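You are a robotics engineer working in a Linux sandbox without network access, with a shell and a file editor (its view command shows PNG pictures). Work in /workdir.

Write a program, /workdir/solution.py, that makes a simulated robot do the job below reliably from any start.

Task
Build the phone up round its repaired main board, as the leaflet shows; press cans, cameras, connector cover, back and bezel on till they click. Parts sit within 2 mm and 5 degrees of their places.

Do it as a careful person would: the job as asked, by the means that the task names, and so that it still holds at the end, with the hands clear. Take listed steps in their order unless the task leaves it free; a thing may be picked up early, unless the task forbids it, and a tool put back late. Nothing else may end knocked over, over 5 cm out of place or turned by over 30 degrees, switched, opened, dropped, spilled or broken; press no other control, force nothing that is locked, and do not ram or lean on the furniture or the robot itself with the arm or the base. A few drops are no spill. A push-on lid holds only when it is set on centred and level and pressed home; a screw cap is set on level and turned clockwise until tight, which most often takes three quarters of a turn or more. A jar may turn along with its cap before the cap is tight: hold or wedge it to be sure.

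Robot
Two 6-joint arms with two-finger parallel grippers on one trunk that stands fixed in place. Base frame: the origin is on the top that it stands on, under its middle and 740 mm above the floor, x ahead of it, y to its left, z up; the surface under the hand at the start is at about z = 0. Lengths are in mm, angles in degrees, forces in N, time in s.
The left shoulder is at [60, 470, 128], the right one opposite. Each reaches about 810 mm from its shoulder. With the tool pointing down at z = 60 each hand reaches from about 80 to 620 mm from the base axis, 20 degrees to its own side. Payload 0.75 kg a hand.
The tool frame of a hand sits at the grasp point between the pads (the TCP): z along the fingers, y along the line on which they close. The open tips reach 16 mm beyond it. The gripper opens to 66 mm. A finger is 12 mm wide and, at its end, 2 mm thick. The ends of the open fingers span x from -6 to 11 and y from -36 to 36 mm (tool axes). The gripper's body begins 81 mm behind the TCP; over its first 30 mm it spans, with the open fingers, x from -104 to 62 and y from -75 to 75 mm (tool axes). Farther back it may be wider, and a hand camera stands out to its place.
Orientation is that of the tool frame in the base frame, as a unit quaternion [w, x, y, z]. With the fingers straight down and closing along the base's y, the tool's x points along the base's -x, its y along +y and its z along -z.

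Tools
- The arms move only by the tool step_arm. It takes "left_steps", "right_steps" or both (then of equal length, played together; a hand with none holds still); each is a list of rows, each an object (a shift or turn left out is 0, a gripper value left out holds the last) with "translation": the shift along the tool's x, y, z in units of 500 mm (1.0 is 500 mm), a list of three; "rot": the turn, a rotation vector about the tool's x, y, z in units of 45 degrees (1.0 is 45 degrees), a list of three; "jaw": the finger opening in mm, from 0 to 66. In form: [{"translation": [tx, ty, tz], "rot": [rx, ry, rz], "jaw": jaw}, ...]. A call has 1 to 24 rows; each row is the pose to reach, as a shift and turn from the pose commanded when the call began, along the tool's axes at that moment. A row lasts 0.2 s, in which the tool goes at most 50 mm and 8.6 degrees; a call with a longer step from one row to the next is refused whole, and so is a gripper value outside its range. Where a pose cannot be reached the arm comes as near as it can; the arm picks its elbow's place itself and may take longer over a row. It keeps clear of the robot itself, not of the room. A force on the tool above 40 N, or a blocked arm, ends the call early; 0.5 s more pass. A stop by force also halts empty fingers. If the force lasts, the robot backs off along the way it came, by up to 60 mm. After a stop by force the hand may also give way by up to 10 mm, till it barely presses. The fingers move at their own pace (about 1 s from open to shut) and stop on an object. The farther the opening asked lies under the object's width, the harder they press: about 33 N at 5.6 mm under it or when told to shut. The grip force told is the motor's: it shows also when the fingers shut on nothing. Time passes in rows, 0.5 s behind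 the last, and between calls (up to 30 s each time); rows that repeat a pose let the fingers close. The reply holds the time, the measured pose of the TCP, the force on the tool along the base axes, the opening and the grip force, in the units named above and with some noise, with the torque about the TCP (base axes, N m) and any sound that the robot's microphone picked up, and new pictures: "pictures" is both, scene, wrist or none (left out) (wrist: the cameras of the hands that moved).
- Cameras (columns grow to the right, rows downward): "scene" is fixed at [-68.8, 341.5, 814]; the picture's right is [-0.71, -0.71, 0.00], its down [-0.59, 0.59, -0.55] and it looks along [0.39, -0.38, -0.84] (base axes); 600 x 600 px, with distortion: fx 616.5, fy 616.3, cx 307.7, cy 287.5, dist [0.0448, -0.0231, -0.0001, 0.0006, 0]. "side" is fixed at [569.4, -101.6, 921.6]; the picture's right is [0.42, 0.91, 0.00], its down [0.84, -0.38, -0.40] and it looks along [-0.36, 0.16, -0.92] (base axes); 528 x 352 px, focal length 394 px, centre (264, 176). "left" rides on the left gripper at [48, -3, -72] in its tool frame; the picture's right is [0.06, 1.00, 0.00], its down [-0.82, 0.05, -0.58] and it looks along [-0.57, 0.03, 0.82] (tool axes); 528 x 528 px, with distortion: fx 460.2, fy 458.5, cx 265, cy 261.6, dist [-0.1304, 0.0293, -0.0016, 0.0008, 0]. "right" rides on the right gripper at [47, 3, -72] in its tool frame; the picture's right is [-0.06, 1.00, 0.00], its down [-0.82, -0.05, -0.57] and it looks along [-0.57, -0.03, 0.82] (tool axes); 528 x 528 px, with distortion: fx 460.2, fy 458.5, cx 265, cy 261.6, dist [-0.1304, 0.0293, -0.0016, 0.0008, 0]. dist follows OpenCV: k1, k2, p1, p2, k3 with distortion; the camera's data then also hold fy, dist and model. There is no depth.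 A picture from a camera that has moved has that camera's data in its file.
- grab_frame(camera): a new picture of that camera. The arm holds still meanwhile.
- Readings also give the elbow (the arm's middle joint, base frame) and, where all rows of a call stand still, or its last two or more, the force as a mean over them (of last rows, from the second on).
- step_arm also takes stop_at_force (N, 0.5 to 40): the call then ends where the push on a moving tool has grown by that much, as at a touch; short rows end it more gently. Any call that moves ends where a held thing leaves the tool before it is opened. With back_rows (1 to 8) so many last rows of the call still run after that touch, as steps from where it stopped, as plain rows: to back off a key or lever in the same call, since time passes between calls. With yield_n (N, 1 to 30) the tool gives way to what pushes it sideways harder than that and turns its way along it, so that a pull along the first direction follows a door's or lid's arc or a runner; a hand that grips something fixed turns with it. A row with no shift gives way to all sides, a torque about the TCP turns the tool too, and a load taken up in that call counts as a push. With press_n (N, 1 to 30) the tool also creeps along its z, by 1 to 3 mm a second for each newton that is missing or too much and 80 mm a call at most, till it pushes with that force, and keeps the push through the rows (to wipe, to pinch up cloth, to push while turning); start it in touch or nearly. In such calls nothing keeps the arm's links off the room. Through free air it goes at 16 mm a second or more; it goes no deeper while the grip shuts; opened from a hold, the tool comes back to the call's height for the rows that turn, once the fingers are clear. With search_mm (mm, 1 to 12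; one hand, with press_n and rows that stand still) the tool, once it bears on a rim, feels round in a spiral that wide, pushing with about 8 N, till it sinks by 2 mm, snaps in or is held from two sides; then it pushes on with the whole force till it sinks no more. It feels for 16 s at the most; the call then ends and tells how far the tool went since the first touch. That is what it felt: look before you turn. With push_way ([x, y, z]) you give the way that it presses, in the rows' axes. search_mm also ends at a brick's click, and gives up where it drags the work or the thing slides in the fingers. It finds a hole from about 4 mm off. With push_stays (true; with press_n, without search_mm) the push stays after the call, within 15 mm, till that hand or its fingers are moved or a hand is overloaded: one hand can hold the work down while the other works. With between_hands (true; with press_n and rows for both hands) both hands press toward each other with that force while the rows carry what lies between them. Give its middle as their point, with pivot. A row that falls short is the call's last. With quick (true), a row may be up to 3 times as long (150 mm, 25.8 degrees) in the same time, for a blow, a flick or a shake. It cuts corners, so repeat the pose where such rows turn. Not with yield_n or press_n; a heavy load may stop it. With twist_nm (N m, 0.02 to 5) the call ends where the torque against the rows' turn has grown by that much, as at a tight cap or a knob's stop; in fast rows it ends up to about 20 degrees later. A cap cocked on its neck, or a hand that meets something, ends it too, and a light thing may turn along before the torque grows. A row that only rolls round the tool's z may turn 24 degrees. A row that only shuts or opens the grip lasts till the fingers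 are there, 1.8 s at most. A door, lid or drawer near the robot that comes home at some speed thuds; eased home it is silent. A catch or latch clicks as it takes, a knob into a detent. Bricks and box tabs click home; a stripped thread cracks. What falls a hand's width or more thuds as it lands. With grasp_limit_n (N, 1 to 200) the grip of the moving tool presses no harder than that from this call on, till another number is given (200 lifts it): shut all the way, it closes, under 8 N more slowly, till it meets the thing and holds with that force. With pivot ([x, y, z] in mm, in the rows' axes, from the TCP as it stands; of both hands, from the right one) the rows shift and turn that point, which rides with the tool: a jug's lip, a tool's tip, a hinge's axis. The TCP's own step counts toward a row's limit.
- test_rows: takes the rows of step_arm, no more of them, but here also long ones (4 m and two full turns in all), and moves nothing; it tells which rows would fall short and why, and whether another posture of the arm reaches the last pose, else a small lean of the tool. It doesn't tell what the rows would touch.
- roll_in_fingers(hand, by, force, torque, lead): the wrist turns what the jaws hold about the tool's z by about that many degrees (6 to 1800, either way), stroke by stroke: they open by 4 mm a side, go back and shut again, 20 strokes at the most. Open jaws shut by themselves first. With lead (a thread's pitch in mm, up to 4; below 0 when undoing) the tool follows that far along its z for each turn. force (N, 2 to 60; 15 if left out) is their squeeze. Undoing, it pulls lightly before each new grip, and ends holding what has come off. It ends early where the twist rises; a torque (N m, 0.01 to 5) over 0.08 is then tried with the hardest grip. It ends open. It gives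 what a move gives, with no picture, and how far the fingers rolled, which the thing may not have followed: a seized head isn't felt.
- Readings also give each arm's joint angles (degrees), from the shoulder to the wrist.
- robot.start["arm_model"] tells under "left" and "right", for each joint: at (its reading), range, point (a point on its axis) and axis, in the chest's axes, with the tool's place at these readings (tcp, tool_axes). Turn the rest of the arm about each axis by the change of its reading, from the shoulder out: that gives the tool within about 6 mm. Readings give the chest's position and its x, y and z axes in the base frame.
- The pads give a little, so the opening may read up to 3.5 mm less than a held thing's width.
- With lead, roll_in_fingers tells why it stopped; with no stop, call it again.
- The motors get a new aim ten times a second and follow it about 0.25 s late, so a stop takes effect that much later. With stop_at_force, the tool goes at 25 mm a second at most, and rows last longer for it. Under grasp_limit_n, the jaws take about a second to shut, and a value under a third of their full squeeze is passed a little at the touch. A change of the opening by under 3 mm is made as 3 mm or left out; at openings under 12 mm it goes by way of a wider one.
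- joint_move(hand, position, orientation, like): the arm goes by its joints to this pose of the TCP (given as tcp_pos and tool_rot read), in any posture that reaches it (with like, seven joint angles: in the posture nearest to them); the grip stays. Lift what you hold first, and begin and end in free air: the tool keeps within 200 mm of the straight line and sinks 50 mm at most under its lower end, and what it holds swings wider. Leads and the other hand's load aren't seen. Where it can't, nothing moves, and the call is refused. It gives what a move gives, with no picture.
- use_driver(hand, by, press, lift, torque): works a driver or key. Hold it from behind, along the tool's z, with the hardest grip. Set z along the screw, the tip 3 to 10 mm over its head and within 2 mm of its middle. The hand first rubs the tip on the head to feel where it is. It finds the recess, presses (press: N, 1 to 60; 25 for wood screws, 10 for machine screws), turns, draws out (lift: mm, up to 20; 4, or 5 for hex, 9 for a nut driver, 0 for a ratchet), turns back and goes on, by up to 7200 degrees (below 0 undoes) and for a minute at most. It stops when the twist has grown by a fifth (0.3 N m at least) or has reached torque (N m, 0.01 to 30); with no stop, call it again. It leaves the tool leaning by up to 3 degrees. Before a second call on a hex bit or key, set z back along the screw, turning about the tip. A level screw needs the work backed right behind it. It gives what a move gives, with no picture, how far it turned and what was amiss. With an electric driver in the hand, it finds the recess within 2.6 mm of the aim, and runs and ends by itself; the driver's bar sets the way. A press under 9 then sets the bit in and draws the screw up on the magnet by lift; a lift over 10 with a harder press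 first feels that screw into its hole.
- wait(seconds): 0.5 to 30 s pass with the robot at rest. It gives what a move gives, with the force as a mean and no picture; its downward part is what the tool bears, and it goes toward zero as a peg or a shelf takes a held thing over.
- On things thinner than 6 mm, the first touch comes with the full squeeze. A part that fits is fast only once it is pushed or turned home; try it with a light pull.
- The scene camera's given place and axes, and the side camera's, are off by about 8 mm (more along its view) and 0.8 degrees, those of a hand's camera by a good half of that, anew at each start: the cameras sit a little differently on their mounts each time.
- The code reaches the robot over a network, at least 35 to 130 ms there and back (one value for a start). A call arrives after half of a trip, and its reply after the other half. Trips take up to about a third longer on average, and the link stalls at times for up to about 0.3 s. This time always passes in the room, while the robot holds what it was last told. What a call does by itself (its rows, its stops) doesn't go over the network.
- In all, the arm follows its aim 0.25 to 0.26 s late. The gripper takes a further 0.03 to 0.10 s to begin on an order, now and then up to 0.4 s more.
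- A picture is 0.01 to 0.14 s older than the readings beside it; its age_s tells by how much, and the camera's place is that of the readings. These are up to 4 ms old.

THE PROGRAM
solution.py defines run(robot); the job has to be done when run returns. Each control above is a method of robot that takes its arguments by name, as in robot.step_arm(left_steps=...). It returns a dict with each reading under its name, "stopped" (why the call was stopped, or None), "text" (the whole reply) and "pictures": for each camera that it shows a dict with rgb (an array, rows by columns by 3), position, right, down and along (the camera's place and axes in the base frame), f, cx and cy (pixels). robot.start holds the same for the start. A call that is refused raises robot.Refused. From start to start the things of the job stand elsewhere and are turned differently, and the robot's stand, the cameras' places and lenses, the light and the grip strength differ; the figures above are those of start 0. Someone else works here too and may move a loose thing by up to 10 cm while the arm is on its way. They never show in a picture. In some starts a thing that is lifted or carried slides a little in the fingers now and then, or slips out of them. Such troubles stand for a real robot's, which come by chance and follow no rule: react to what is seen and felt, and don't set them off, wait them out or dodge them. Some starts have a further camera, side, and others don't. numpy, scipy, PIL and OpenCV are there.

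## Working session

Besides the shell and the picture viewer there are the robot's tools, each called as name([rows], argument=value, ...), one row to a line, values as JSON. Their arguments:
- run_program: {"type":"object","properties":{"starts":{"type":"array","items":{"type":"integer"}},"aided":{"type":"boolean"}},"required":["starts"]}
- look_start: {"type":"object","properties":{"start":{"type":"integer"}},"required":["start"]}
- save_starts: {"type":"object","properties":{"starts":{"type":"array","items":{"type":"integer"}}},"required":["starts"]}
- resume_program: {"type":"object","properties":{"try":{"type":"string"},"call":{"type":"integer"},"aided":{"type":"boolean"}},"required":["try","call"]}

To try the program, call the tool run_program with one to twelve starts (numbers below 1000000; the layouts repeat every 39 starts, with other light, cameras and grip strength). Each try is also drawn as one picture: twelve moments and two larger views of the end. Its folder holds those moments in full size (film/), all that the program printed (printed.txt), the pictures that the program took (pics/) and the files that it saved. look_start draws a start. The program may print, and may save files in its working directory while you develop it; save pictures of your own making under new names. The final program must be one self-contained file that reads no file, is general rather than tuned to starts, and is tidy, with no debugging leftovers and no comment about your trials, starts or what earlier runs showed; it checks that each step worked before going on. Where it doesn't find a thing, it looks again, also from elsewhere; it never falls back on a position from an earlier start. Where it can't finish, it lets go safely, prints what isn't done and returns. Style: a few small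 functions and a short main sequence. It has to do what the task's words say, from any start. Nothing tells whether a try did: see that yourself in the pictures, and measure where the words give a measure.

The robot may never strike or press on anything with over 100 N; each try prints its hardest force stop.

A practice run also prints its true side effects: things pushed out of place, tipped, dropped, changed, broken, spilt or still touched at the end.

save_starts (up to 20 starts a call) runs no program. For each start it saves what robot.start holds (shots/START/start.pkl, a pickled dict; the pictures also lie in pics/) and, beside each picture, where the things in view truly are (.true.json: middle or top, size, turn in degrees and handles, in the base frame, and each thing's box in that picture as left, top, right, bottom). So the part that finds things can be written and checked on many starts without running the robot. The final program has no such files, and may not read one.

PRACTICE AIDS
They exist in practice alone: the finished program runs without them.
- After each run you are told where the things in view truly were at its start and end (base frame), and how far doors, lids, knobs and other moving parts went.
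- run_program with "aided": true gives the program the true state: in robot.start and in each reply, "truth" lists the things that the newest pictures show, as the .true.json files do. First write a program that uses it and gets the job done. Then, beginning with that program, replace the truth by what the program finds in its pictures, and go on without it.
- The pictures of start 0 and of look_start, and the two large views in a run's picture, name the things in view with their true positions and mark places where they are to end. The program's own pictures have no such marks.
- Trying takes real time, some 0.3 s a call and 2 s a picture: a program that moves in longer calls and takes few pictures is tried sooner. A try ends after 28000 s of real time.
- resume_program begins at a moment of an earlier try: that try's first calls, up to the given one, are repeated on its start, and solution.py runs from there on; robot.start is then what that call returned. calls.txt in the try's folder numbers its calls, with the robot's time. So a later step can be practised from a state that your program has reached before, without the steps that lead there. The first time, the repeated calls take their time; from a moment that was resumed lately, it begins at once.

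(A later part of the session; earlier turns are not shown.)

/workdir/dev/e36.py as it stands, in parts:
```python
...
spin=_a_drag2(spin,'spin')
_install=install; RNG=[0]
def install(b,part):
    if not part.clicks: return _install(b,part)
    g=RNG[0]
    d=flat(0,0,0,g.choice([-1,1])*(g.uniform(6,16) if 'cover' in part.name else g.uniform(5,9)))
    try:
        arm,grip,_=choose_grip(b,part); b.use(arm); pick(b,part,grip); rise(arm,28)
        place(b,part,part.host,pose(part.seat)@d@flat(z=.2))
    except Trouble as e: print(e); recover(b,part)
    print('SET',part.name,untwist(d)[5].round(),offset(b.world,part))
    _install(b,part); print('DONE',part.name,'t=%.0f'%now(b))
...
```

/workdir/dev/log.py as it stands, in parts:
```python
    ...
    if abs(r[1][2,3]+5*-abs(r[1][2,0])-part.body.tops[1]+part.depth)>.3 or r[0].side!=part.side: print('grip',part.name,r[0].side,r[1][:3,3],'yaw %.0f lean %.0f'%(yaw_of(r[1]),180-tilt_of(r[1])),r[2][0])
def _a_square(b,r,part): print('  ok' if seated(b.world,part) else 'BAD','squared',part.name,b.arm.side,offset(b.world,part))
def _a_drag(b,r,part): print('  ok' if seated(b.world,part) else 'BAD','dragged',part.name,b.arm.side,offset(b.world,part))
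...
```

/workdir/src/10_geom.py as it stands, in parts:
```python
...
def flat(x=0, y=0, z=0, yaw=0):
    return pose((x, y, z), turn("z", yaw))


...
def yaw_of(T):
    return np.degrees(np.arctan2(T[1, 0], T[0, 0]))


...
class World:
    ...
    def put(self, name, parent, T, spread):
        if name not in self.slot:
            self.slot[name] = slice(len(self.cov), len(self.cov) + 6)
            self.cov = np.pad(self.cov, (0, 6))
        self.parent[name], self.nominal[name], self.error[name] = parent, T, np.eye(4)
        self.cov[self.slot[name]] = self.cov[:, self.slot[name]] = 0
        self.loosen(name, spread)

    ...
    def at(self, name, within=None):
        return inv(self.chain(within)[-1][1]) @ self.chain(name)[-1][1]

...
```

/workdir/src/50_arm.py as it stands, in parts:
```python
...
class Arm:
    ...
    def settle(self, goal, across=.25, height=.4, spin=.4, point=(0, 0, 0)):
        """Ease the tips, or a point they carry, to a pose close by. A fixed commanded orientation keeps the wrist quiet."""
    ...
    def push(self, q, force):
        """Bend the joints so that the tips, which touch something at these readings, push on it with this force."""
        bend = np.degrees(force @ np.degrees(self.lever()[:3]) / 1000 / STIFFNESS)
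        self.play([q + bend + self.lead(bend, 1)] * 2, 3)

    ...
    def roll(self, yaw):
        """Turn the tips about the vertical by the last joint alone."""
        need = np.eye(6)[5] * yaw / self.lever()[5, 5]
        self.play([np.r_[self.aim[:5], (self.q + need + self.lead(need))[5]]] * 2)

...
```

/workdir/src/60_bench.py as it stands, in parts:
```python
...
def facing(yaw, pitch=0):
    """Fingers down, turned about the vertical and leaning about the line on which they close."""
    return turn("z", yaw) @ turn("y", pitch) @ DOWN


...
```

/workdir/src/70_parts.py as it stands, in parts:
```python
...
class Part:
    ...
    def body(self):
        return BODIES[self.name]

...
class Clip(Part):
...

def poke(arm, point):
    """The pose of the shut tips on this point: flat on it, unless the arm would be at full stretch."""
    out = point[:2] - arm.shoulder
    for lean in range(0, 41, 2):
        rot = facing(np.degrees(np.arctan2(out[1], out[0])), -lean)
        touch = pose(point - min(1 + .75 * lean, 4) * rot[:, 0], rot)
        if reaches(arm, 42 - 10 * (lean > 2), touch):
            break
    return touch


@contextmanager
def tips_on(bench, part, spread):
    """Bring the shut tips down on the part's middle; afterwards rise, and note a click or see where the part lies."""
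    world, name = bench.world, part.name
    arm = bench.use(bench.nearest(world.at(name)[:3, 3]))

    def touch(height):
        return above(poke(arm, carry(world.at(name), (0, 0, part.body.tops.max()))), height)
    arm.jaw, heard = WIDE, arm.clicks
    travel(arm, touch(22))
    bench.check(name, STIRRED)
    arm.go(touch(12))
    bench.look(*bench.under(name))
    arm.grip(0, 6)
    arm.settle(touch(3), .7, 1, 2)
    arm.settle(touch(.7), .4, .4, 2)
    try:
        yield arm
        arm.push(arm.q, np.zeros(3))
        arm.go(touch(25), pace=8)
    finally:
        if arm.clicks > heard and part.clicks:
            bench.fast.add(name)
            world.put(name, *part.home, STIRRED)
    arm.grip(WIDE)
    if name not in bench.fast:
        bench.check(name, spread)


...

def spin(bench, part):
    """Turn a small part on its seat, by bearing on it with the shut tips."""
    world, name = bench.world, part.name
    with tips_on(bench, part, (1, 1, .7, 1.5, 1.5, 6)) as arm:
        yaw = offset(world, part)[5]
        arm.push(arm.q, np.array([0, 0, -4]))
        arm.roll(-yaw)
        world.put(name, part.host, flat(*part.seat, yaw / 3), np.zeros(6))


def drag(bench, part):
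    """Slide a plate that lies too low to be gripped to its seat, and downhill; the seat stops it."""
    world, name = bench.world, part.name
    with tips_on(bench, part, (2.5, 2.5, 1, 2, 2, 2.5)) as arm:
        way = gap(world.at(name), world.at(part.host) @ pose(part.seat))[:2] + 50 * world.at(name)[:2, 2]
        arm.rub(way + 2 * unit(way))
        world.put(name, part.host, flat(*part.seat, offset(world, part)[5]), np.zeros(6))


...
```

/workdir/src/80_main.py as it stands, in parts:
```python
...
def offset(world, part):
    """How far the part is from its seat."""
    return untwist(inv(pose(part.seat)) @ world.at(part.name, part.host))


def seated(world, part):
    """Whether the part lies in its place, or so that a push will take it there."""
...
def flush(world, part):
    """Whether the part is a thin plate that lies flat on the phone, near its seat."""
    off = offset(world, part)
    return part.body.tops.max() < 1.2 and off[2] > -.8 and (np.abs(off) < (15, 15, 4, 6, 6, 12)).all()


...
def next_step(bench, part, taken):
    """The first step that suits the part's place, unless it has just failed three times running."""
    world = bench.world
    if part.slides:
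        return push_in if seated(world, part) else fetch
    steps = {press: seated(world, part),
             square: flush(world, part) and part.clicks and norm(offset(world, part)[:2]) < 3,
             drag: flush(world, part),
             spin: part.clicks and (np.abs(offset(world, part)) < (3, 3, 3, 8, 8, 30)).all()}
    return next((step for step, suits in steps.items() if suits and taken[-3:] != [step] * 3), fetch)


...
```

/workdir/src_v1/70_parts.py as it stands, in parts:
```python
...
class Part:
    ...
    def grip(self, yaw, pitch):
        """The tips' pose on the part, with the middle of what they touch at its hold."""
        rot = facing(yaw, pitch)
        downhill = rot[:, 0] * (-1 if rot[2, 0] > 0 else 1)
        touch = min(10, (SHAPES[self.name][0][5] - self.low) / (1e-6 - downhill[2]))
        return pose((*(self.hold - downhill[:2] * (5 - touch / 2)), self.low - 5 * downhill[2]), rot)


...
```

View /workdir/dev/m.png

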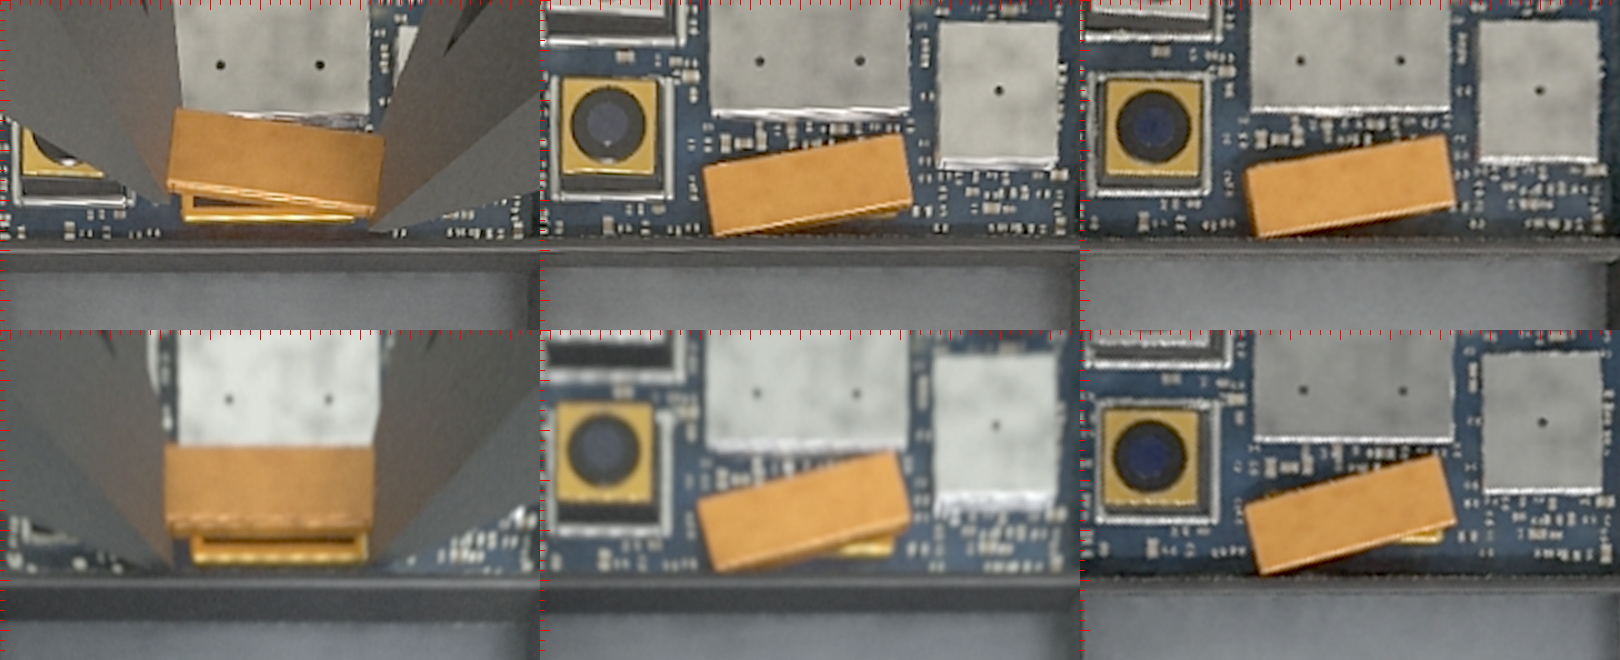

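```bash
cd /workdir && python3 - <<'E'
def sub(f,a,b):
    s=open(f).read(); assert s.count(a)==1,(f,a,s.count(a)); open(f,'w').write(s.replace(a,b))
f='src/70_parts.py'
sub(f,'''def poke(arm, point):
    """The pose of the shut tips on this point: flat on it, unless the arm would be at full stretch."""
    out = point[:2] - arm.shoulder
    for lean in range(0, 41, 2):
        rot = facing(np.degrees(np.arctan2(out[1], out[0])), -lean)
''','''def poke(arm, point, yaw):
    """The pose of the tips on this point: flat on it, unless the arm would be at full stretch."""
    out = point[:2] - arm.shoulder
    heading = np.degrees(np.arctan2(out[1], out[0]))
    if yaw is not None:
        heading += (yaw - heading + 90) % 180 - 90
    for lean in range(0, 41, 2):
        rot = facing(heading, -lean)
''')
sub(f,'''def tips_on(bench, part, spread):
    """Bring the shut tips down on the part's middle; afterwards rise, and note a click or see where the part lies."""
''','''def tips_on(bench, part, spread, jaw=0, yaw=None):
    """Bring the tips down on the part's middle; afterwards rise, and note a click or see where the part lies."""
''')
sub(f,"part.body.tops.max()))), height)","part.body.tops.max())), yaw), height)")
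sub(f,'''    arm.grip(0, 6)
    arm.settle(touch(3)''','''    arm.grip(jaw, 6)
    arm.settle(touch(3)''')
s=open(f).read(); a=s.index('def spin'); b=s.index('def drag')
s=s[:a]+'''def spin(bench, part):
    """Turn a part that cannot be gripped on its seat, with a fingertip on each of its ends."""
    world, name = bench.world, part.name
    jaw = 2 * part.body.half[0 if part.across else 1] - 8
    with tips_on(bench, part, (1, 1, .7, 1.5, 1.5, 5), jaw, yaw_of(world.at(part.host)) + part.yaw) as arm:
        yaw = offset(world, part)[5]
        back = -np.clip(yaw, -8, 8)
        arm.push(arm.q, np.array([0, 0, -4]))
        arm.roll(back)
        world.put(name, part.host, flat(*part.seat, yaw + .7 * back), np.zeros(6))


'''+s[b:]
open(f,'w').write(s)
f='src/80_main.py'
sub(f,'''    steps = {press: seated(world, part),
             square: flush(world, part) and part.clicks and norm(offset(world, part)[:2]) < 3,
             drag: flush(world, part),
             spin: part.clicks and (np.abs(offset(world, part)) < (3, 3, 3, 8, 8, 30)).all()}''','''    askew = part.clicks and (np.abs(offset(world, part)) < (2.5, 2.5, 4, 8, 8, 30)).all()
    steps = {press: seated(world, part), square: askew and flush(world, part), drag: flush(world, part),
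             spin: askew and taken.count(fetch) > 1}''')
E
python3 - <<'E'
s=open('/workdir/dev/e36.py').read()
s=s.replace("if not part.clicks: return _install(b,part)","if part.name not in ('large can','connector cover','small can'): return _install(b,part)")
s=s.replace("_install=install;","_ns=next_step\ndef next_step(b,part,taken): return _ns(b,part,[fetch,fetch,None]+taken if part.name in ('large can','connector cover') else taken)\n_install=install;")
s=s.replace("g.uniform(6,16)","g.uniform(9,16)")
open('/workdir/dev/e36.py','w').write(s)
E
sed -i "s/def _a_square(b,r,part): print('  ok' if seated(b.world,part) else 'BAD',/def _a_square(b,r,part): print('  ok',/" dev/log.py; ./mk.sh e36
```

```text
built
```

run_program(starts=[69,71,72,62,66,1])

```text
start 69: the program ran to its end; ended at 1175 s after 757 calls; force stops 0; side effects: none; picture: runs/050_start69/film.png
truly, at the start (base frame, mm): repaired main board middle [180.0, 172.0, 16.0], turned -90.0 degrees; phone earpiece middle [299.0, 88.0, 15.0], turned -90.0 degrees; coin motor middle [179.0, 92.0, 15.0], turned -90.0 degrees; loudspeaker box middle [355.0, 176.0, 16.0], turned -90.0 degrees; small charging board middle [354.0, 106.0, 15.0], turned -90.0 degrees; flat phone battery middle [126.0, -196.0, 15.0], turned -86.0 degrees; charging coil plate middle [206.0, -190.0, 13.0], turned -86.0 degrees; sim card carrier middle [290.0, -172.0, 15.0], turned -86.0 degrees; large shield can middle [245.0, 182.0, 14.0], turned -90.0 degrees; small shield can middle [245.0, 137.0, 14.0], turned -90.0 degrees; connector cover middle [244.0, 89.0, 14.0], turned -90.0 degrees; large camera middle [300.0, 181.0, 15.0], turned -90.0 degrees; small camera middle [300.0, 136.0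, 15.0], turned -90.0 degrees; teal phone back middle [183.0, -287.0, 14.0], turned -86.0 degrees; camera bezel middle [300.0, -243.0, 14.0], turned -86.0 degrees; open phone frame middle [308.0, -50.0, 27.0], turned -90.0 degrees
truly, at the end (base frame, mm): repaired main board middle [348.0, -51.0, 28.0], turned -90.0 degrees; phone earpiece middle [299.0, 88.0, 15.0], turned -90.0 degrees; coin motor middle [179.0, 92.0, 15.0], turned -90.0 degrees; loudspeaker box middle [355.0, 176.0, 16.0], turned -90.0 degrees; small charging board middle [354.0, 106.0, 15.0], turned -90.0 degrees; flat phone battery middle [126.0, -196.0, 15.0], turned -86.0 degrees; charging coil plate middle [206.0, -190.0, 13.0], turned -86.0 degrees; sim card carrier middle [290.0, -172.0, 15.0], turned -86.0 degrees; large shield can middle [353.0, -52.0, 27.0], turned -90.0 degrees; small shield can middle [344.0, -71.0, 27.0], turned -90.0 degrees; connector cover middle [335.0, -52.0, 27.0], turned -91.0 degrees; large camera middle [357.0, -32.0, 28.0], turned -90.0 degrees; small camera middle [340.0, -32.0, 28.0], turned -90.0 degrees; teal phone back middle [183.0, -287.0, 14.0], turned -86.0 degrees; camera bezel middle [300.0, -243.0, 14.0], turned -86.0 degrees; wide parts board middle [210.0, -240.0, 7.0], turned -86.0 degrees
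BAD placed large can on main board [-0.04  0.14  0.42 -0.04  0.08  1.18]
SET large can -6.0 [-0.02  0.15  0.62 -0.04  0.08 -4.49]
spin large can right [-0.02  0.15  0.62 -4.49] -> [-0.03  0.12  0.42 -4.22] t=169-205 [4, 69, 0]
spin large can right [-0.03  0.12  0.42 -4.22] -> [-0.01  0.1   0.47 -3.97] t=205-236 [4, 69, 0]
spin large can right [-0.01  0.1   0.47 -3.97] -> [-0.06 -0.11  0.48 -0.04] t=236-267 [4, 70, 1]
DONE large can t=306
BAD placed small can on main board [ 0.04 -0.11  0.35 -0.18 -0.4  -0.24]
SET small can 6.0 [ 0.05 -0.1   0.55 -0.16 -0.41  5.74]
grip small can left [-2.36  0.    2.29] yaw 180 lean 16 main board
regrip small can 0.0 [ 0.25 -2.69  0.61]
regrip small can 0.0 [-0.71 -0.17  1.07]
regrip small can 0.0 [ 0.92 -2.05  1.36]
small can: the small can was not gripped
confirm small can False [347. -70.  28.] -> [347.1 -70.   27.1] tilt 0 t=475
confirm small can True [347. -70.  27.] -> [346.4 -70.1  27.1] tilt 0 t=486
grip small can left [-4.43  0.    3.07] yaw 180 lean 20 main board
regrip small can 0.0 [-0.53 -0.86  0.56]
regrip small can 0.0 [ 0.27 -1.25  1.19]
regrip small can 0.0 [-0.47 -1.5   0.79]
small can: the small can was not gripped
confirm small can True [346. -70.  27.] -> [346.6 -69.3  27.1] tilt 0 t=633
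grip small can left [3.01 0.   4.1 ] yaw 180 lean 28 main board
DONE small can t=752
BAD placed connector cover on main board [-0.19  0.15  0.3   0.03 -0.45  1.54]
SET connector cover -15.0 [ -0.14   0.2    0.5   -0.03  -0.45 -13.22]
spin connector cover right [ -0.14   0.2    0.5  -13.22] -> [ 0.11  0.51  0.22 -7.55] t=1053-1093 [4, 74, 0]
spin connector cover right [ 0.11  0.51  0.22 -7.55] -> [ 0.39  0.25  0.23 -1.  ] t=1093-1126 [4, 74, 1]
DONE connector cover t=1171
The phone is built up.

start 71: the program ran to its end; ended at 1128 s after 676 calls; force stops 0; side effects: none; picture: runs/050_start71/film.png
truly, at the start (base frame, mm): repaired main board middle [152.0, 257.0, 16.0], turned -116.0 degrees; phone earpiece middle [223.0, 130.0, 15.0], turned -116.0 degrees; coin motor middle [117.0, 185.0, 15.0], turned -116.0 degrees; loudspeaker box middle [311.0, 185.0, 16.0], turned -116.0 degrees; small charging board middle [280.0, 122.0, 15.0], turned -116.0 degrees; flat phone battery middle [144.0, -135.0, 15.0], turned -82.0 degrees; charging coil plate middle [223.0, -124.0, 13.0], turned -82.0 degrees; sim card carrier middle [306.0, -100.0, 15.0], turned -82.0 degrees; large shield can middle [214.0, 237.0, 14.0], turned -116.0 degrees; small shield can middle [195.0, 197.0, 14.0], turned -116.0 degrees; connector cover middle [174.0, 154.0, 14.0], turned -116.0 degrees; large camera middle [264.0, 213.0, 15.0], turned -116.0 degrees; small camera middle [244.0, 173.0, 15.0], turned -116.0 degrees; teal phone back middle [206.0, -222.0, 14.0], turned -82.0 degrees; camera bezel middle [320.0, -171.0, 14.0], turned -82.0 degrees; thumb nut middle [341.0, -477.0, 12.0], turned -90.0 degrees
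truly, at the end (base frame, mm): repaired main board middle [348.0, -1.0, 28.0], turned -90.0 degrees; phone earpiece middle [223.0, 130.0, 15.0], turned -116.0 degrees; coin motor middle [117.0, 185.0, 15.0], turned -116.0 degrees; loudspeaker box middle [311.0, 185.0, 16.0], turned -116.0 degrees; small charging board middle [280.0, 122.0, 15.0], turned -116.0 degrees; flat phone battery middle [144.0, -135.0, 15.0], turned -82.0 degrees; charging coil plate middle [223.0, -124.0, 13.0], turned -82.0 degrees; sim card carrier middle [306.0, -100.0, 15.0], turned -82.0 degrees; large shield can middle [353.0, -2.0, 27.0], turned -90.0 degrees; small shield can middle [344.0, -21.0, 27.0], turned -90.0 degrees; connector cover middle [335.0, -2.0, 27.0], turned -89.0 degrees; large camera middle [357.0, 18.0, 28.0], turned -90.0 degrees; small camera middle [340.0, 18.0, 28.0], turned -90.0 degrees; teal phone back middle [206.0, -222.0, 14.0], turned -82.0 degrees; camera bezel middle [320.0, -171.0, 14.0], turned -82.0 degrees; black spacer middle [293.0, -477.0, 10.0], turned -90.0 degrees
regrip large can 21.8 [-0.81 -0.   -0.2 ]
BAD placed large can on main board [ 0.13  0.05  0.47  0.25  0.55 -0.14]
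SET large can 8.0 [0.12 0.06 0.67 0.21 0.57 7.5 ]
spin large can right [0.12 0.06 0.67 7.5 ] -> [0.19 0.19 0.42 5.82] t=183-227 [4, 53, 0]
spin large can right [0.19 0.19 0.42 5.82] -> [0.28 0.05 0.49 5.12] t=227-256 [4, 53, 0]
spin large can right [0.28 0.05 0.49 5.12] -> [0.27 0.06 0.53 5.22] t=256-287 [4, 52, 0]
grip large can right [0.   0.   0.34] yaw 180 lean 0 main board
regrip large can 21.8 [0.07 0.13 1.64]
DONE large can t=446
BAD placed small can on main board [-0.03 -0.26  0.23  0.2   0.17 -0.7 ]
SET small can 9.0 [ 0.01 -0.26  0.43  0.18  0.18  8.18]
grip small can right [-5.46  0.    4.37] yaw -0 lean 32 left mat
BAD placed small can on left mat [-0.19 -0.28 -0.36 -0.08 -0.28  0.23]
DONE small can t=718
BAD placed connector cover on main board [-0.05  0.17  0.19  0.16  0.14 -0.91]
SET connector cover 12.0 [-0.09  0.16  0.39  0.14  0.16 11.32]
spin connector cover right [-0.09  0.16  0.39 11.32] -> [0.31 0.21 0.24 7.98] t=992-1037 [4, 58, 0]
spin connector cover right [0.31 0.21 0.24 7.98] -> [0.17 0.52 0.33 0.98] t=1037-1075 [4, 59, 0]
DONE connector cover t=1123
The phone is built up.

start 72: the program ran to its end; ended at 1387 s after 862 calls; force stops 0; side effects: none; picture: runs/050_start72/film.png
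truly, at the start (base frame, mm): repaired main board middle [238.0, 225.0, 16.0], turned -91.0 degrees; phone earpiece middle [356.0, 139.0, 15.0], turned -91.0 degrees; coin motor middle [236.0, 145.0, 15.0], turned -91.0 degrees; loudspeaker box middle [413.0, 226.0, 16.0], turned -91.0 degrees; small charging board middle [412.0, 156.0, 15.0], turned -91.0 degrees; flat phone battery middle [230.0, -108.0, 15.0], turned -115.0 degrees; charging coil plate middle [302.0, -142.0, 13.0], turned -115.0 degrees; sim card carrier middle [384.0, -168.0, 15.0], turned -115.0 degrees; large shield can middle [304.0, 233.0, 14.0], turned -91.0 degrees; small shield can middle [303.0, 188.0, 14.0], turned -91.0 degrees; connector cover middle [301.0, 140.0, 14.0], turned -91.0 degrees; large camera middle [359.0, 232.0, 15.0], turned -91.0 degrees; small camera middle [358.0, 187.0, 15.0], turned -91.0 degrees; teal phone back middle [234.0, -215.0, 14.0], turned -115.0 degrees; camera bezel middle [358.0, -235.0, 14.0], turned -115.0 degrees; open phone frame middle [358.0, 0.0, 27.0], turned -90.0 degrees
truly, at the end (base frame, mm): repaired main board middle [398.0, -1.0, 28.0], turned -90.0 degrees; phone earpiece middle [356.0, 139.0, 15.0], turned -91.0 degrees; coin motor middle [236.0, 145.0, 15.0], turned -91.0 degrees; loudspeaker box middle [413.0, 226.0, 16.0], turned -91.0 degrees; small charging board middle [412.0, 156.0, 15.0], turned -91.0 degrees; flat phone battery middle [230.0, -108.0, 15.0], turned -115.0 degrees; charging coil plate middle [302.0, -142.0, 13.0], turned -115.0 degrees; sim card carrier middle [384.0, -168.0, 15.0], turned -115.0 degrees; large shield can middle [403.0, -2.0, 27.0], turned -89.0 degrees; small shield can middle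 [394.0, -21.0, 27.0], turned -92.0 degrees; connector cover middle [385.0, -2.0, 27.0], turned -91.0 degrees; large camera middle [407.0, 18.0, 28.0], turned -90.0 degrees; small camera middle [390.0, 18.0, 28.0], turned -90.0 degrees; teal phone back middle [234.0, -215.0, 14.0], turned -115.0 degrees; camera bezel middle [358.0, -235.0, 14.0], turned -115.0 degrees; small heat pad middle [275.0, -503.0, 10.0], turned -90.0 degrees
 small can on main board [ 0.29 -0.23  0.22  0.61  0.12 -4.18]
SET small can 8.0 [ 0.32 -0.19  0.42  0.59  0.17  4.15]
grip small can left [-2.36  0.    2.35] yaw 180 lean 12 main board
regrip small can 0.0 [ 1.11 -1.39  0.59]
small can: the small can is not where it should be
confirm small can True [395. -23.  27.] -> [395.9 -23.   27.2] tilt 0 t=403
grip small can left [-2.36  0.    3.24] yaw 180 lean 16 main board
regrip small can 0.0 [-0.62  0.5   0.15]
regrip small can 0.0 [ 0.1  -0.82  0.48]
regrip small can 0.0 [ 0.28 -0.02  0.34]
small can: the small can was not gripped
confirm small can True [396. -22.  27.] -> [397.  -22.5  27.2] tilt 0 t=526
spin small can right [ -0.19   0.76   0.6  -18.04] -> [  0.01   0.09   0.25 -16.92] t=526-558 [4, 47, 0]
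spin small can right [  0.01   0.09   0.25 -16.92] -> [  0.19  -0.24   0.17 -14.28] t=558-591 [4, 47, 0]
spin small can right [  0.19  -0.24   0.17 -14.28] -> [  0.2   -0.09   0.32 -11.42] t=591-618 [4, 47, 0]
grip small can left [-4.43  0.    2.78] yaw 180 lean 16 main board
regrip small can 0.0 [-0.76 -0.71  1.57]
regrip small can 0.0 [0.03 0.03 0.3 ]
regrip small can 0.6 [-0.57 -1.28  0.06]
small can: the small can was not gripped
confirm small can True [397. -24.  27.] -> [397.1 -23.7  27.3] tilt 0 t=705
spin small can right [  0.29   0.29   0.6  -14.94] -> [  0.26   0.04   0.38 -10.66] t=705-734 [4, 47, 0]
spin small can right [  0.26   0.04   0.38 -10.66] -> [ 0.24  0.06  0.3  -8.36] t=734-762 [4, 47, 0]
spin small can right [ 0.24  0.06  0.3  -8.36] -> [ 0.23  0.01  0.29 -4.61] t=762-798 [4, 48, 0]
grip small can left [-2.36  0.    3.02] yaw 180 lean 16 main board
regrip small can 0.0 [ 1.14 -0.9   0.47]
regrip small can 0.0 [ 0.75 -0.61  0.81]
regrip small can 0.0 [ 0.16 -0.95  0.29]
small can: the small can was not gripped
confirm small can True [397. -24.  27.] -> [395.6 -23.8  27.3] tilt 0 t=896
spin small can right [  0.09  -1.39   0.6  -11.28] -> [ 0.28 -0.01  0.34 -8.52] t=896-928 [4, 47, 0]
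spin small can right [ 0.28 -0.01  0.34 -8.52] -> [ 0.24  0.19  0.3  -2.12] t=928-960 [4, 47, 0]
DONE small can t=1007
BAD placed connector cover on main board [0.14 0.14 0.39 0.3  0.05 0.13]
SET connector cover 13.0 [ 0.11  0.17  0.59  0.29  0.09 13.38]
spin connector cover right [ 0.11  0.17  0.59 13.38] -> [0.06 0.06 0.3  5.43] t=1263-1305 [4, 46, 4]
spin connector cover right [0.06 0.06 0.3  5.43] -> [ 0.05 -0.3   0.14 -0.63] t=1305-1344 [4, 46, 4]
DONE connector cover t=1382
The phone is built up.

start 62: the program ran to its end; ended at 1140 s after 731 calls; force stops 1, the hardest at 40 N; side effects: none; picture: runs/050_start62/film.png
truly, at the start (base frame, mm): repaired main board middle [169.0, 203.0, 16.0], turned -108.0 degrees; phone earpiece middle [258.0, 88.0, 15.0], turned -108.0 degrees; coin motor middle [145.0, 127.0, 15.0], turned -108.0 degrees; loudspeaker box middle [338.0, 155.0, 16.0], turned -108.0 degrees; small charging board middle [316.0, 88.0, 15.0], turned -108.0 degrees; flat phone battery middle [259.0, -178.0, 15.0], turned -93.0 degrees; charging coil plate middle [339.0, -182.0, 13.0], turned -93.0 degrees; sim card carrier middle [424.0, -174.0, 15.0], turned -93.0 degrees; large shield can middle [234.0, 193.0, 14.0], turned -108.0 degrees; small shield can middle [221.0, 150.0, 14.0], turned -108.0 degrees; connector cover middle [206.0, 105.0, 14.0], turned -108.0 degrees; large camera middle [287.0, 176.0, 15.0], turned -108.0 degrees; small camera middle [273.0, 133.0, 15.0], turned -108.0 degrees; teal phone back middle [304.0, -275.0, 14.0], turned -93.0 degrees; camera bezel middle [426.0, -246.0, 14.0], turned -93.0 degrees; open phone frame middle [358.0, -50.0, 27.0], turned -90.0 degrees
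truly, at the end (base frame, mm): repaired main board middle [398.0, -51.0, 28.0], turned -90.0 degrees; phone earpiece middle [258.0, 88.0, 15.0], turned -108.0 degrees; coin motor middle [144.0, 128.0, 15.0], turned -108.0 degrees; loudspeaker box middle [337.0, 155.0, 16.0], turned -108.0 degrees; small charging board middle [316.0, 88.0, 15.0], turned -108.0 degrees; flat phone battery middle [259.0, -178.0, 15.0], turned -93.0 degrees; charging coil plate middle [339.0, -182.0, 13.0], turned -93.0 degrees; sim card carrier middle [424.0, -174.0, 15.0], turned -93.0 degrees; large shield can middle [403.0, -52.0, 27.0], turned -90.0 degrees; small shield can middle [394.0, -71.0, 27.0], turned -92.0 degrees; connector cover middle [385.0, -52.0, 27.0], turned -89.0 degrees; large camera middle [407.0, -32.0, 28.0], turned -89.0 degrees; small camera middle [390.0, -32.0, 28.0], turned -90.0 degrees; teal phone back middle [304.0, -275.0, 14.0], turned -93.0 degrees; camera bezel middle [426.0, -246.0, 14.0], turned -93.0 degrees; wide parts board middle [337.0, -232.0, 7.0], turned -93.0 degrees
BAD placed large can on main board [-0.01  0.07  0.44  0.09  0.    0.43]
SET large can -5.0 [-0.01  0.07  0.64  0.09  0.   -4.61]
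spin large can right [-0.01  0.07  0.64 -4.61] -> [0.05 0.36 0.44 0.02] t=179-224 [4, 56, 0]
DONE large can t=259
BAD placed small can on main board [ 0.03  0.04  0.25 -0.61 -0.19  3.4 ]
SET small can -9.0 [ 0.03  0.04  0.45 -0.62 -0.14 -5.22]
grip small can left [-2.28  0.    3.06] yaw 180 lean 24 main board
small can: stopped in row 6 (left hand): the held thing left the tool
confirm small can True [397. -72.  27.] -> [397.2 -72.2  27.1] tilt 0 t=404
DONE small can t=443
small camera: stopped in row 3 (right hand): the force on the tool passed its limit at 40 N (the readings are from after the stop)
confirm small camera True [395. -33.  27.] -> [394.8 -34.6  27.3] tilt 1 t=706
BAD pressed small camera right [24, 52, 1] [1.34 0.18 0.75 1.13 1.41 0.79]
BAD pressed small camera right [28, 52, 0] [1.11 0.1  0.81 1.21 1.85 0.27]
grip small camera right [0.   0.   0.24] yaw 180 lean 0 main board
the left hand cannot reach there
BAD placed connector cover on left mat [ 0.18 -0.14 -0.2  -0.51 -0.    0.03]
confirm connector cover True [212. 104.  13.] -> [211.6 103.9  13.1] tilt 0 t=1008
SET connector cover 13.0 [-156.34 -179.57  -14.21    0.24    0.07  -18.24]
DONE connector cover t=1135
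The phone is built up.

start 66: the program ran to its end; ended at 878 s after 552 calls; force stops 0; side effects: none; picture: runs/050_start66/film.png
truly, at the start (base frame, mm): repaired main board middle [147.0, 187.0, 16.0], turned -90.0 degrees; phone earpiece middle [268.0, 105.0, 15.0], turned -90.0 degrees; coin motor middle [148.0, 107.0, 15.0], turned -90.0 degrees; loudspeaker box middle [322.0, 194.0, 16.0], turned -90.0 degrees; small charging board middle [323.0, 124.0, 15.0], turned -90.0 degrees; flat phone battery middle [238.0, -161.0, 15.0], turned -101.0 degrees; charging coil plate middle [316.0, -176.0, 13.0], turned -101.0 degrees; sim card carrier middle [402.0, -181.0, 15.0], turned -101.0 degrees; large shield can middle [212.0, 198.0, 14.0], turned -90.0 degrees; small shield can middle [213.0, 153.0, 14.0], turned -90.0 degrees; connector cover middle [213.0, 105.0, 14.0], turned -90.0 degrees; large camera middle [267.0, 198.0, 15.0], turned -90.0 degrees; small camera middle [268.0, 153.0, 15.0], turned -90.0 degrees; teal phone back middle [269.0, -264.0, 14.0], turned -101.0 degrees; camera bezel middle [393.0, -252.0, 14.0], turned -101.0 degrees; open phone frame middle [308.0, -50.0, 27.0], turned -90.0 degrees
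truly, at the end (base frame, mm): repaired main board middle [348.0, -51.0, 28.0], turned -90.0 degrees; phone earpiece middle [268.0, 105.0, 15.0], turned -90.0 degrees; coin motor middle [148.0, 107.0, 15.0], turned -90.0 degrees; loudspeaker box middle [322.0, 194.0, 16.0], turned -90.0 degrees; small charging board middle [323.0, 124.0, 15.0], turned -90.0 degrees; flat phone battery middle [238.0, -161.0, 15.0], turned -101.0 degrees; charging coil plate middle [316.0, -176.0, 13.0], turned -101.0 degrees; sim card carrier middle [402.0, -181.0, 15.0], turned -101.0 degrees; large shield can middle [353.0, -52.0, 27.0], turned -92.0 degrees; small shield can middle [344.0, -71.0, 27.0], turned -91.0 degrees; connector cover middle [335.0, -52.0, 27.0], turned -92.0 degrees; large camera middle [357.0, -32.0, 28.0], turned -90.0 degrees; small camera middle [340.0, -32.0, 28.0], turned -90.0 degrees; teal phone back middle [269.0, -264.0, 14.0], turned -101.0 degrees; camera bezel middle [393.0, -252.0, 14.0], turned -101.0 degrees; wide parts board middle [307.0, -225.0, 7.0], turned -101.0 degrees
SET large can -7.0 [-0.3   0.    0.29 -0.11  0.31 -2.23]
DONE large can t=222
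BAD placed small can on main board [-0.03 -0.26  0.15  0.09  0.16 -0.19]
SET small can 8.0 [ 0.   -0.26  0.35  0.08  0.17  7.67]
grip small can left [0.   0.   2.95] yaw 180 lean 16 main board
small can: stopped in row 4 (left hand): the held thing left the tool
confirm small can True [349. -68.  27.] -> [349.  -67.8  27.2] tilt 0 t=359
grip small can left [0.   0.   2.45] yaw 180 lean 16 main board
DONE small can t=499
BAD placed connector cover on main board [-0.33  0.21  0.29 -0.03  0.01  0.21]
SET connector cover -11.0 [ -0.29   0.27   0.49  -0.03   0.01 -10.31]
spin connector cover right [ -0.29   0.27   0.49 -10.31] -> [ 0.38  0.29  0.25 -2.89] t=788-829 [4, 72, 1]
DONE connector cover t=873
The phone is built up.

start 1: the program ran to its end; ended at 931 s after 591 calls; force stops 0; side effects: none; picture: runs/050_start1/film.png
truly, at the start (base frame, mm): repaired main board middle [245.0, 223.0, 16.0], turned -103.0 degrees; phone earpiece middle [344.0, 116.0, 15.0], turned -103.0 degrees; coin motor middle [227.0, 145.0, 15.0], turned -103.0 degrees; loudspeaker box middle [416.0, 190.0, 16.0], turned -103.0 degrees; small charging board middle [401.0, 121.0, 15.0], turned -103.0 degrees; flat phone battery middle [242.0, -165.0, 15.0], turned -102.0 degrees; charging coil plate middle [320.0, -182.0, 13.0], turned -102.0 degrees; sim card carrier middle [406.0, -188.0, 15.0], turned -102.0 degrees; large shield can middle [310.0, 218.0, 14.0], turned -103.0 degrees; small shield can middle [300.0, 174.0, 14.0], turned -103.0 degrees; connector cover middle [290.0, 128.0, 14.0], turned -103.0 degrees; large camera middle [364.0, 206.0, 15.0], turned -103.0 degrees; small camera middle [354.0, 163.0, 15.0], turned -103.0 degrees;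 teal phone back middle [271.0, -269.0, 14.0], turned -102.0 degrees; camera bezel middle [396.0, -259.0, 14.0], turned -102.0 degrees; open phone frame middle [308.0, 0.0, 27.0], turned -90.0 degrees
truly, at the end (base frame, mm): repaired main board middle [349.0, 0.0, 28.0], turned -90.0 degrees; phone earpiece middle [344.0, 116.0, 15.0], turned -103.0 degrees; coin motor middle [227.0, 145.0, 15.0], turned -103.0 degrees; loudspeaker box middle [416.0, 190.0, 16.0], turned -103.0 degrees; small charging board middle [401.0, 121.0, 15.0], turned -103.0 degrees; flat phone battery middle [242.0, -165.0, 15.0], turned -102.0 degrees; charging coil plate middle [320.0, -182.0, 13.0], turned -102.0 degrees; sim card carrier middle [406.0, -188.0, 15.0], turned -102.0 degrees; large shield can middle [354.0, -1.0, 27.0], turned -90.0 degrees; small shield can middle [345.0, -20.0, 27.0], turned -88.0 degrees; connector cover middle [335.0, -1.0, 27.0], turned -92.0 degrees; large camera middle [358.0, 19.0, 28.0], turned -90.0 degrees; small camera middle [341.0, 19.0, 28.0], turned -90.0 degrees; teal phone back middle [271.0, -269.0, 14.0], turned -102.0 degrees; camera bezel middle [396.0, -259.0, 14.0], turned -102.0 degrees; black spacer middle [293.0, -477.0, 10.0], turned -90.0 degrees
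BAD placed large can on main board [-0.33 -0.26  0.24  0.21  0.21  0.3 ]
SET large can -7.0 [-0.36 -0.21  0.44  0.22  0.19 -6.53]
spin large can left [-0.36 -0.21  0.44 -6.53] -> [-0.13 -0.19  0.47 -5.84] t=172-204 [4, 52, 0]
spin large can left [-0.13 -0.19  0.47 -5.84] -> [-0.08 -0.2   0.3  -3.65] t=204-240 [4, 52, 0]
spin large can left [-0.08 -0.2   0.3  -3.65] -> [-0.41 -0.37  0.34 -0.65] t=240-272 [4, 52, 0]
DONE large can t=306
BAD placed small can on main board [ 0.04  0.    0.1   0.23  0.12 -0.66]
SET small can 7.0 [0.04 0.01 0.3  0.22 0.14 6.15]
small can: the small can cannot be gripped where it lies
confirm small can True [354. -14.  27.] -> [354.3 -12.9  27.2] tilt 0 t=389
grip small can right [-5.72  0.    4.62] yaw -0 lean 36 left mat
small can: stopped in row 7 (right hand): the held thing left the tool
confirm small can True [353. -14.  27.] -> [353.6 -14.2  27.2] tilt 0 t=472
spin small can right [0.83 0.85 0.6  5.14] -> [ 0.27 -0.15  0.24  1.43] t=472-509 [4, 58, 0]
DONE small can t=548
BAD placed connector cover on main board [-0.06 -0.01  0.14 -0.01  0.52 -3.28]
SET connector cover -9.0 [ -0.06  -0.     0.34   0.03   0.52 -12.32]
spin connector cover left [ -0.06  -0.     0.34 -12.32] -> [ 0.06  0.59  0.36 -7.16] t=815-848 [4, 57, 0]
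spin connector cover left [ 0.06  0.59  0.36 -7.16] -> [ 0.11  0.4   0.26 -3.03] t=848-885 [4, 57, 0]
DONE connector cover t=927
The phone is built up.
```

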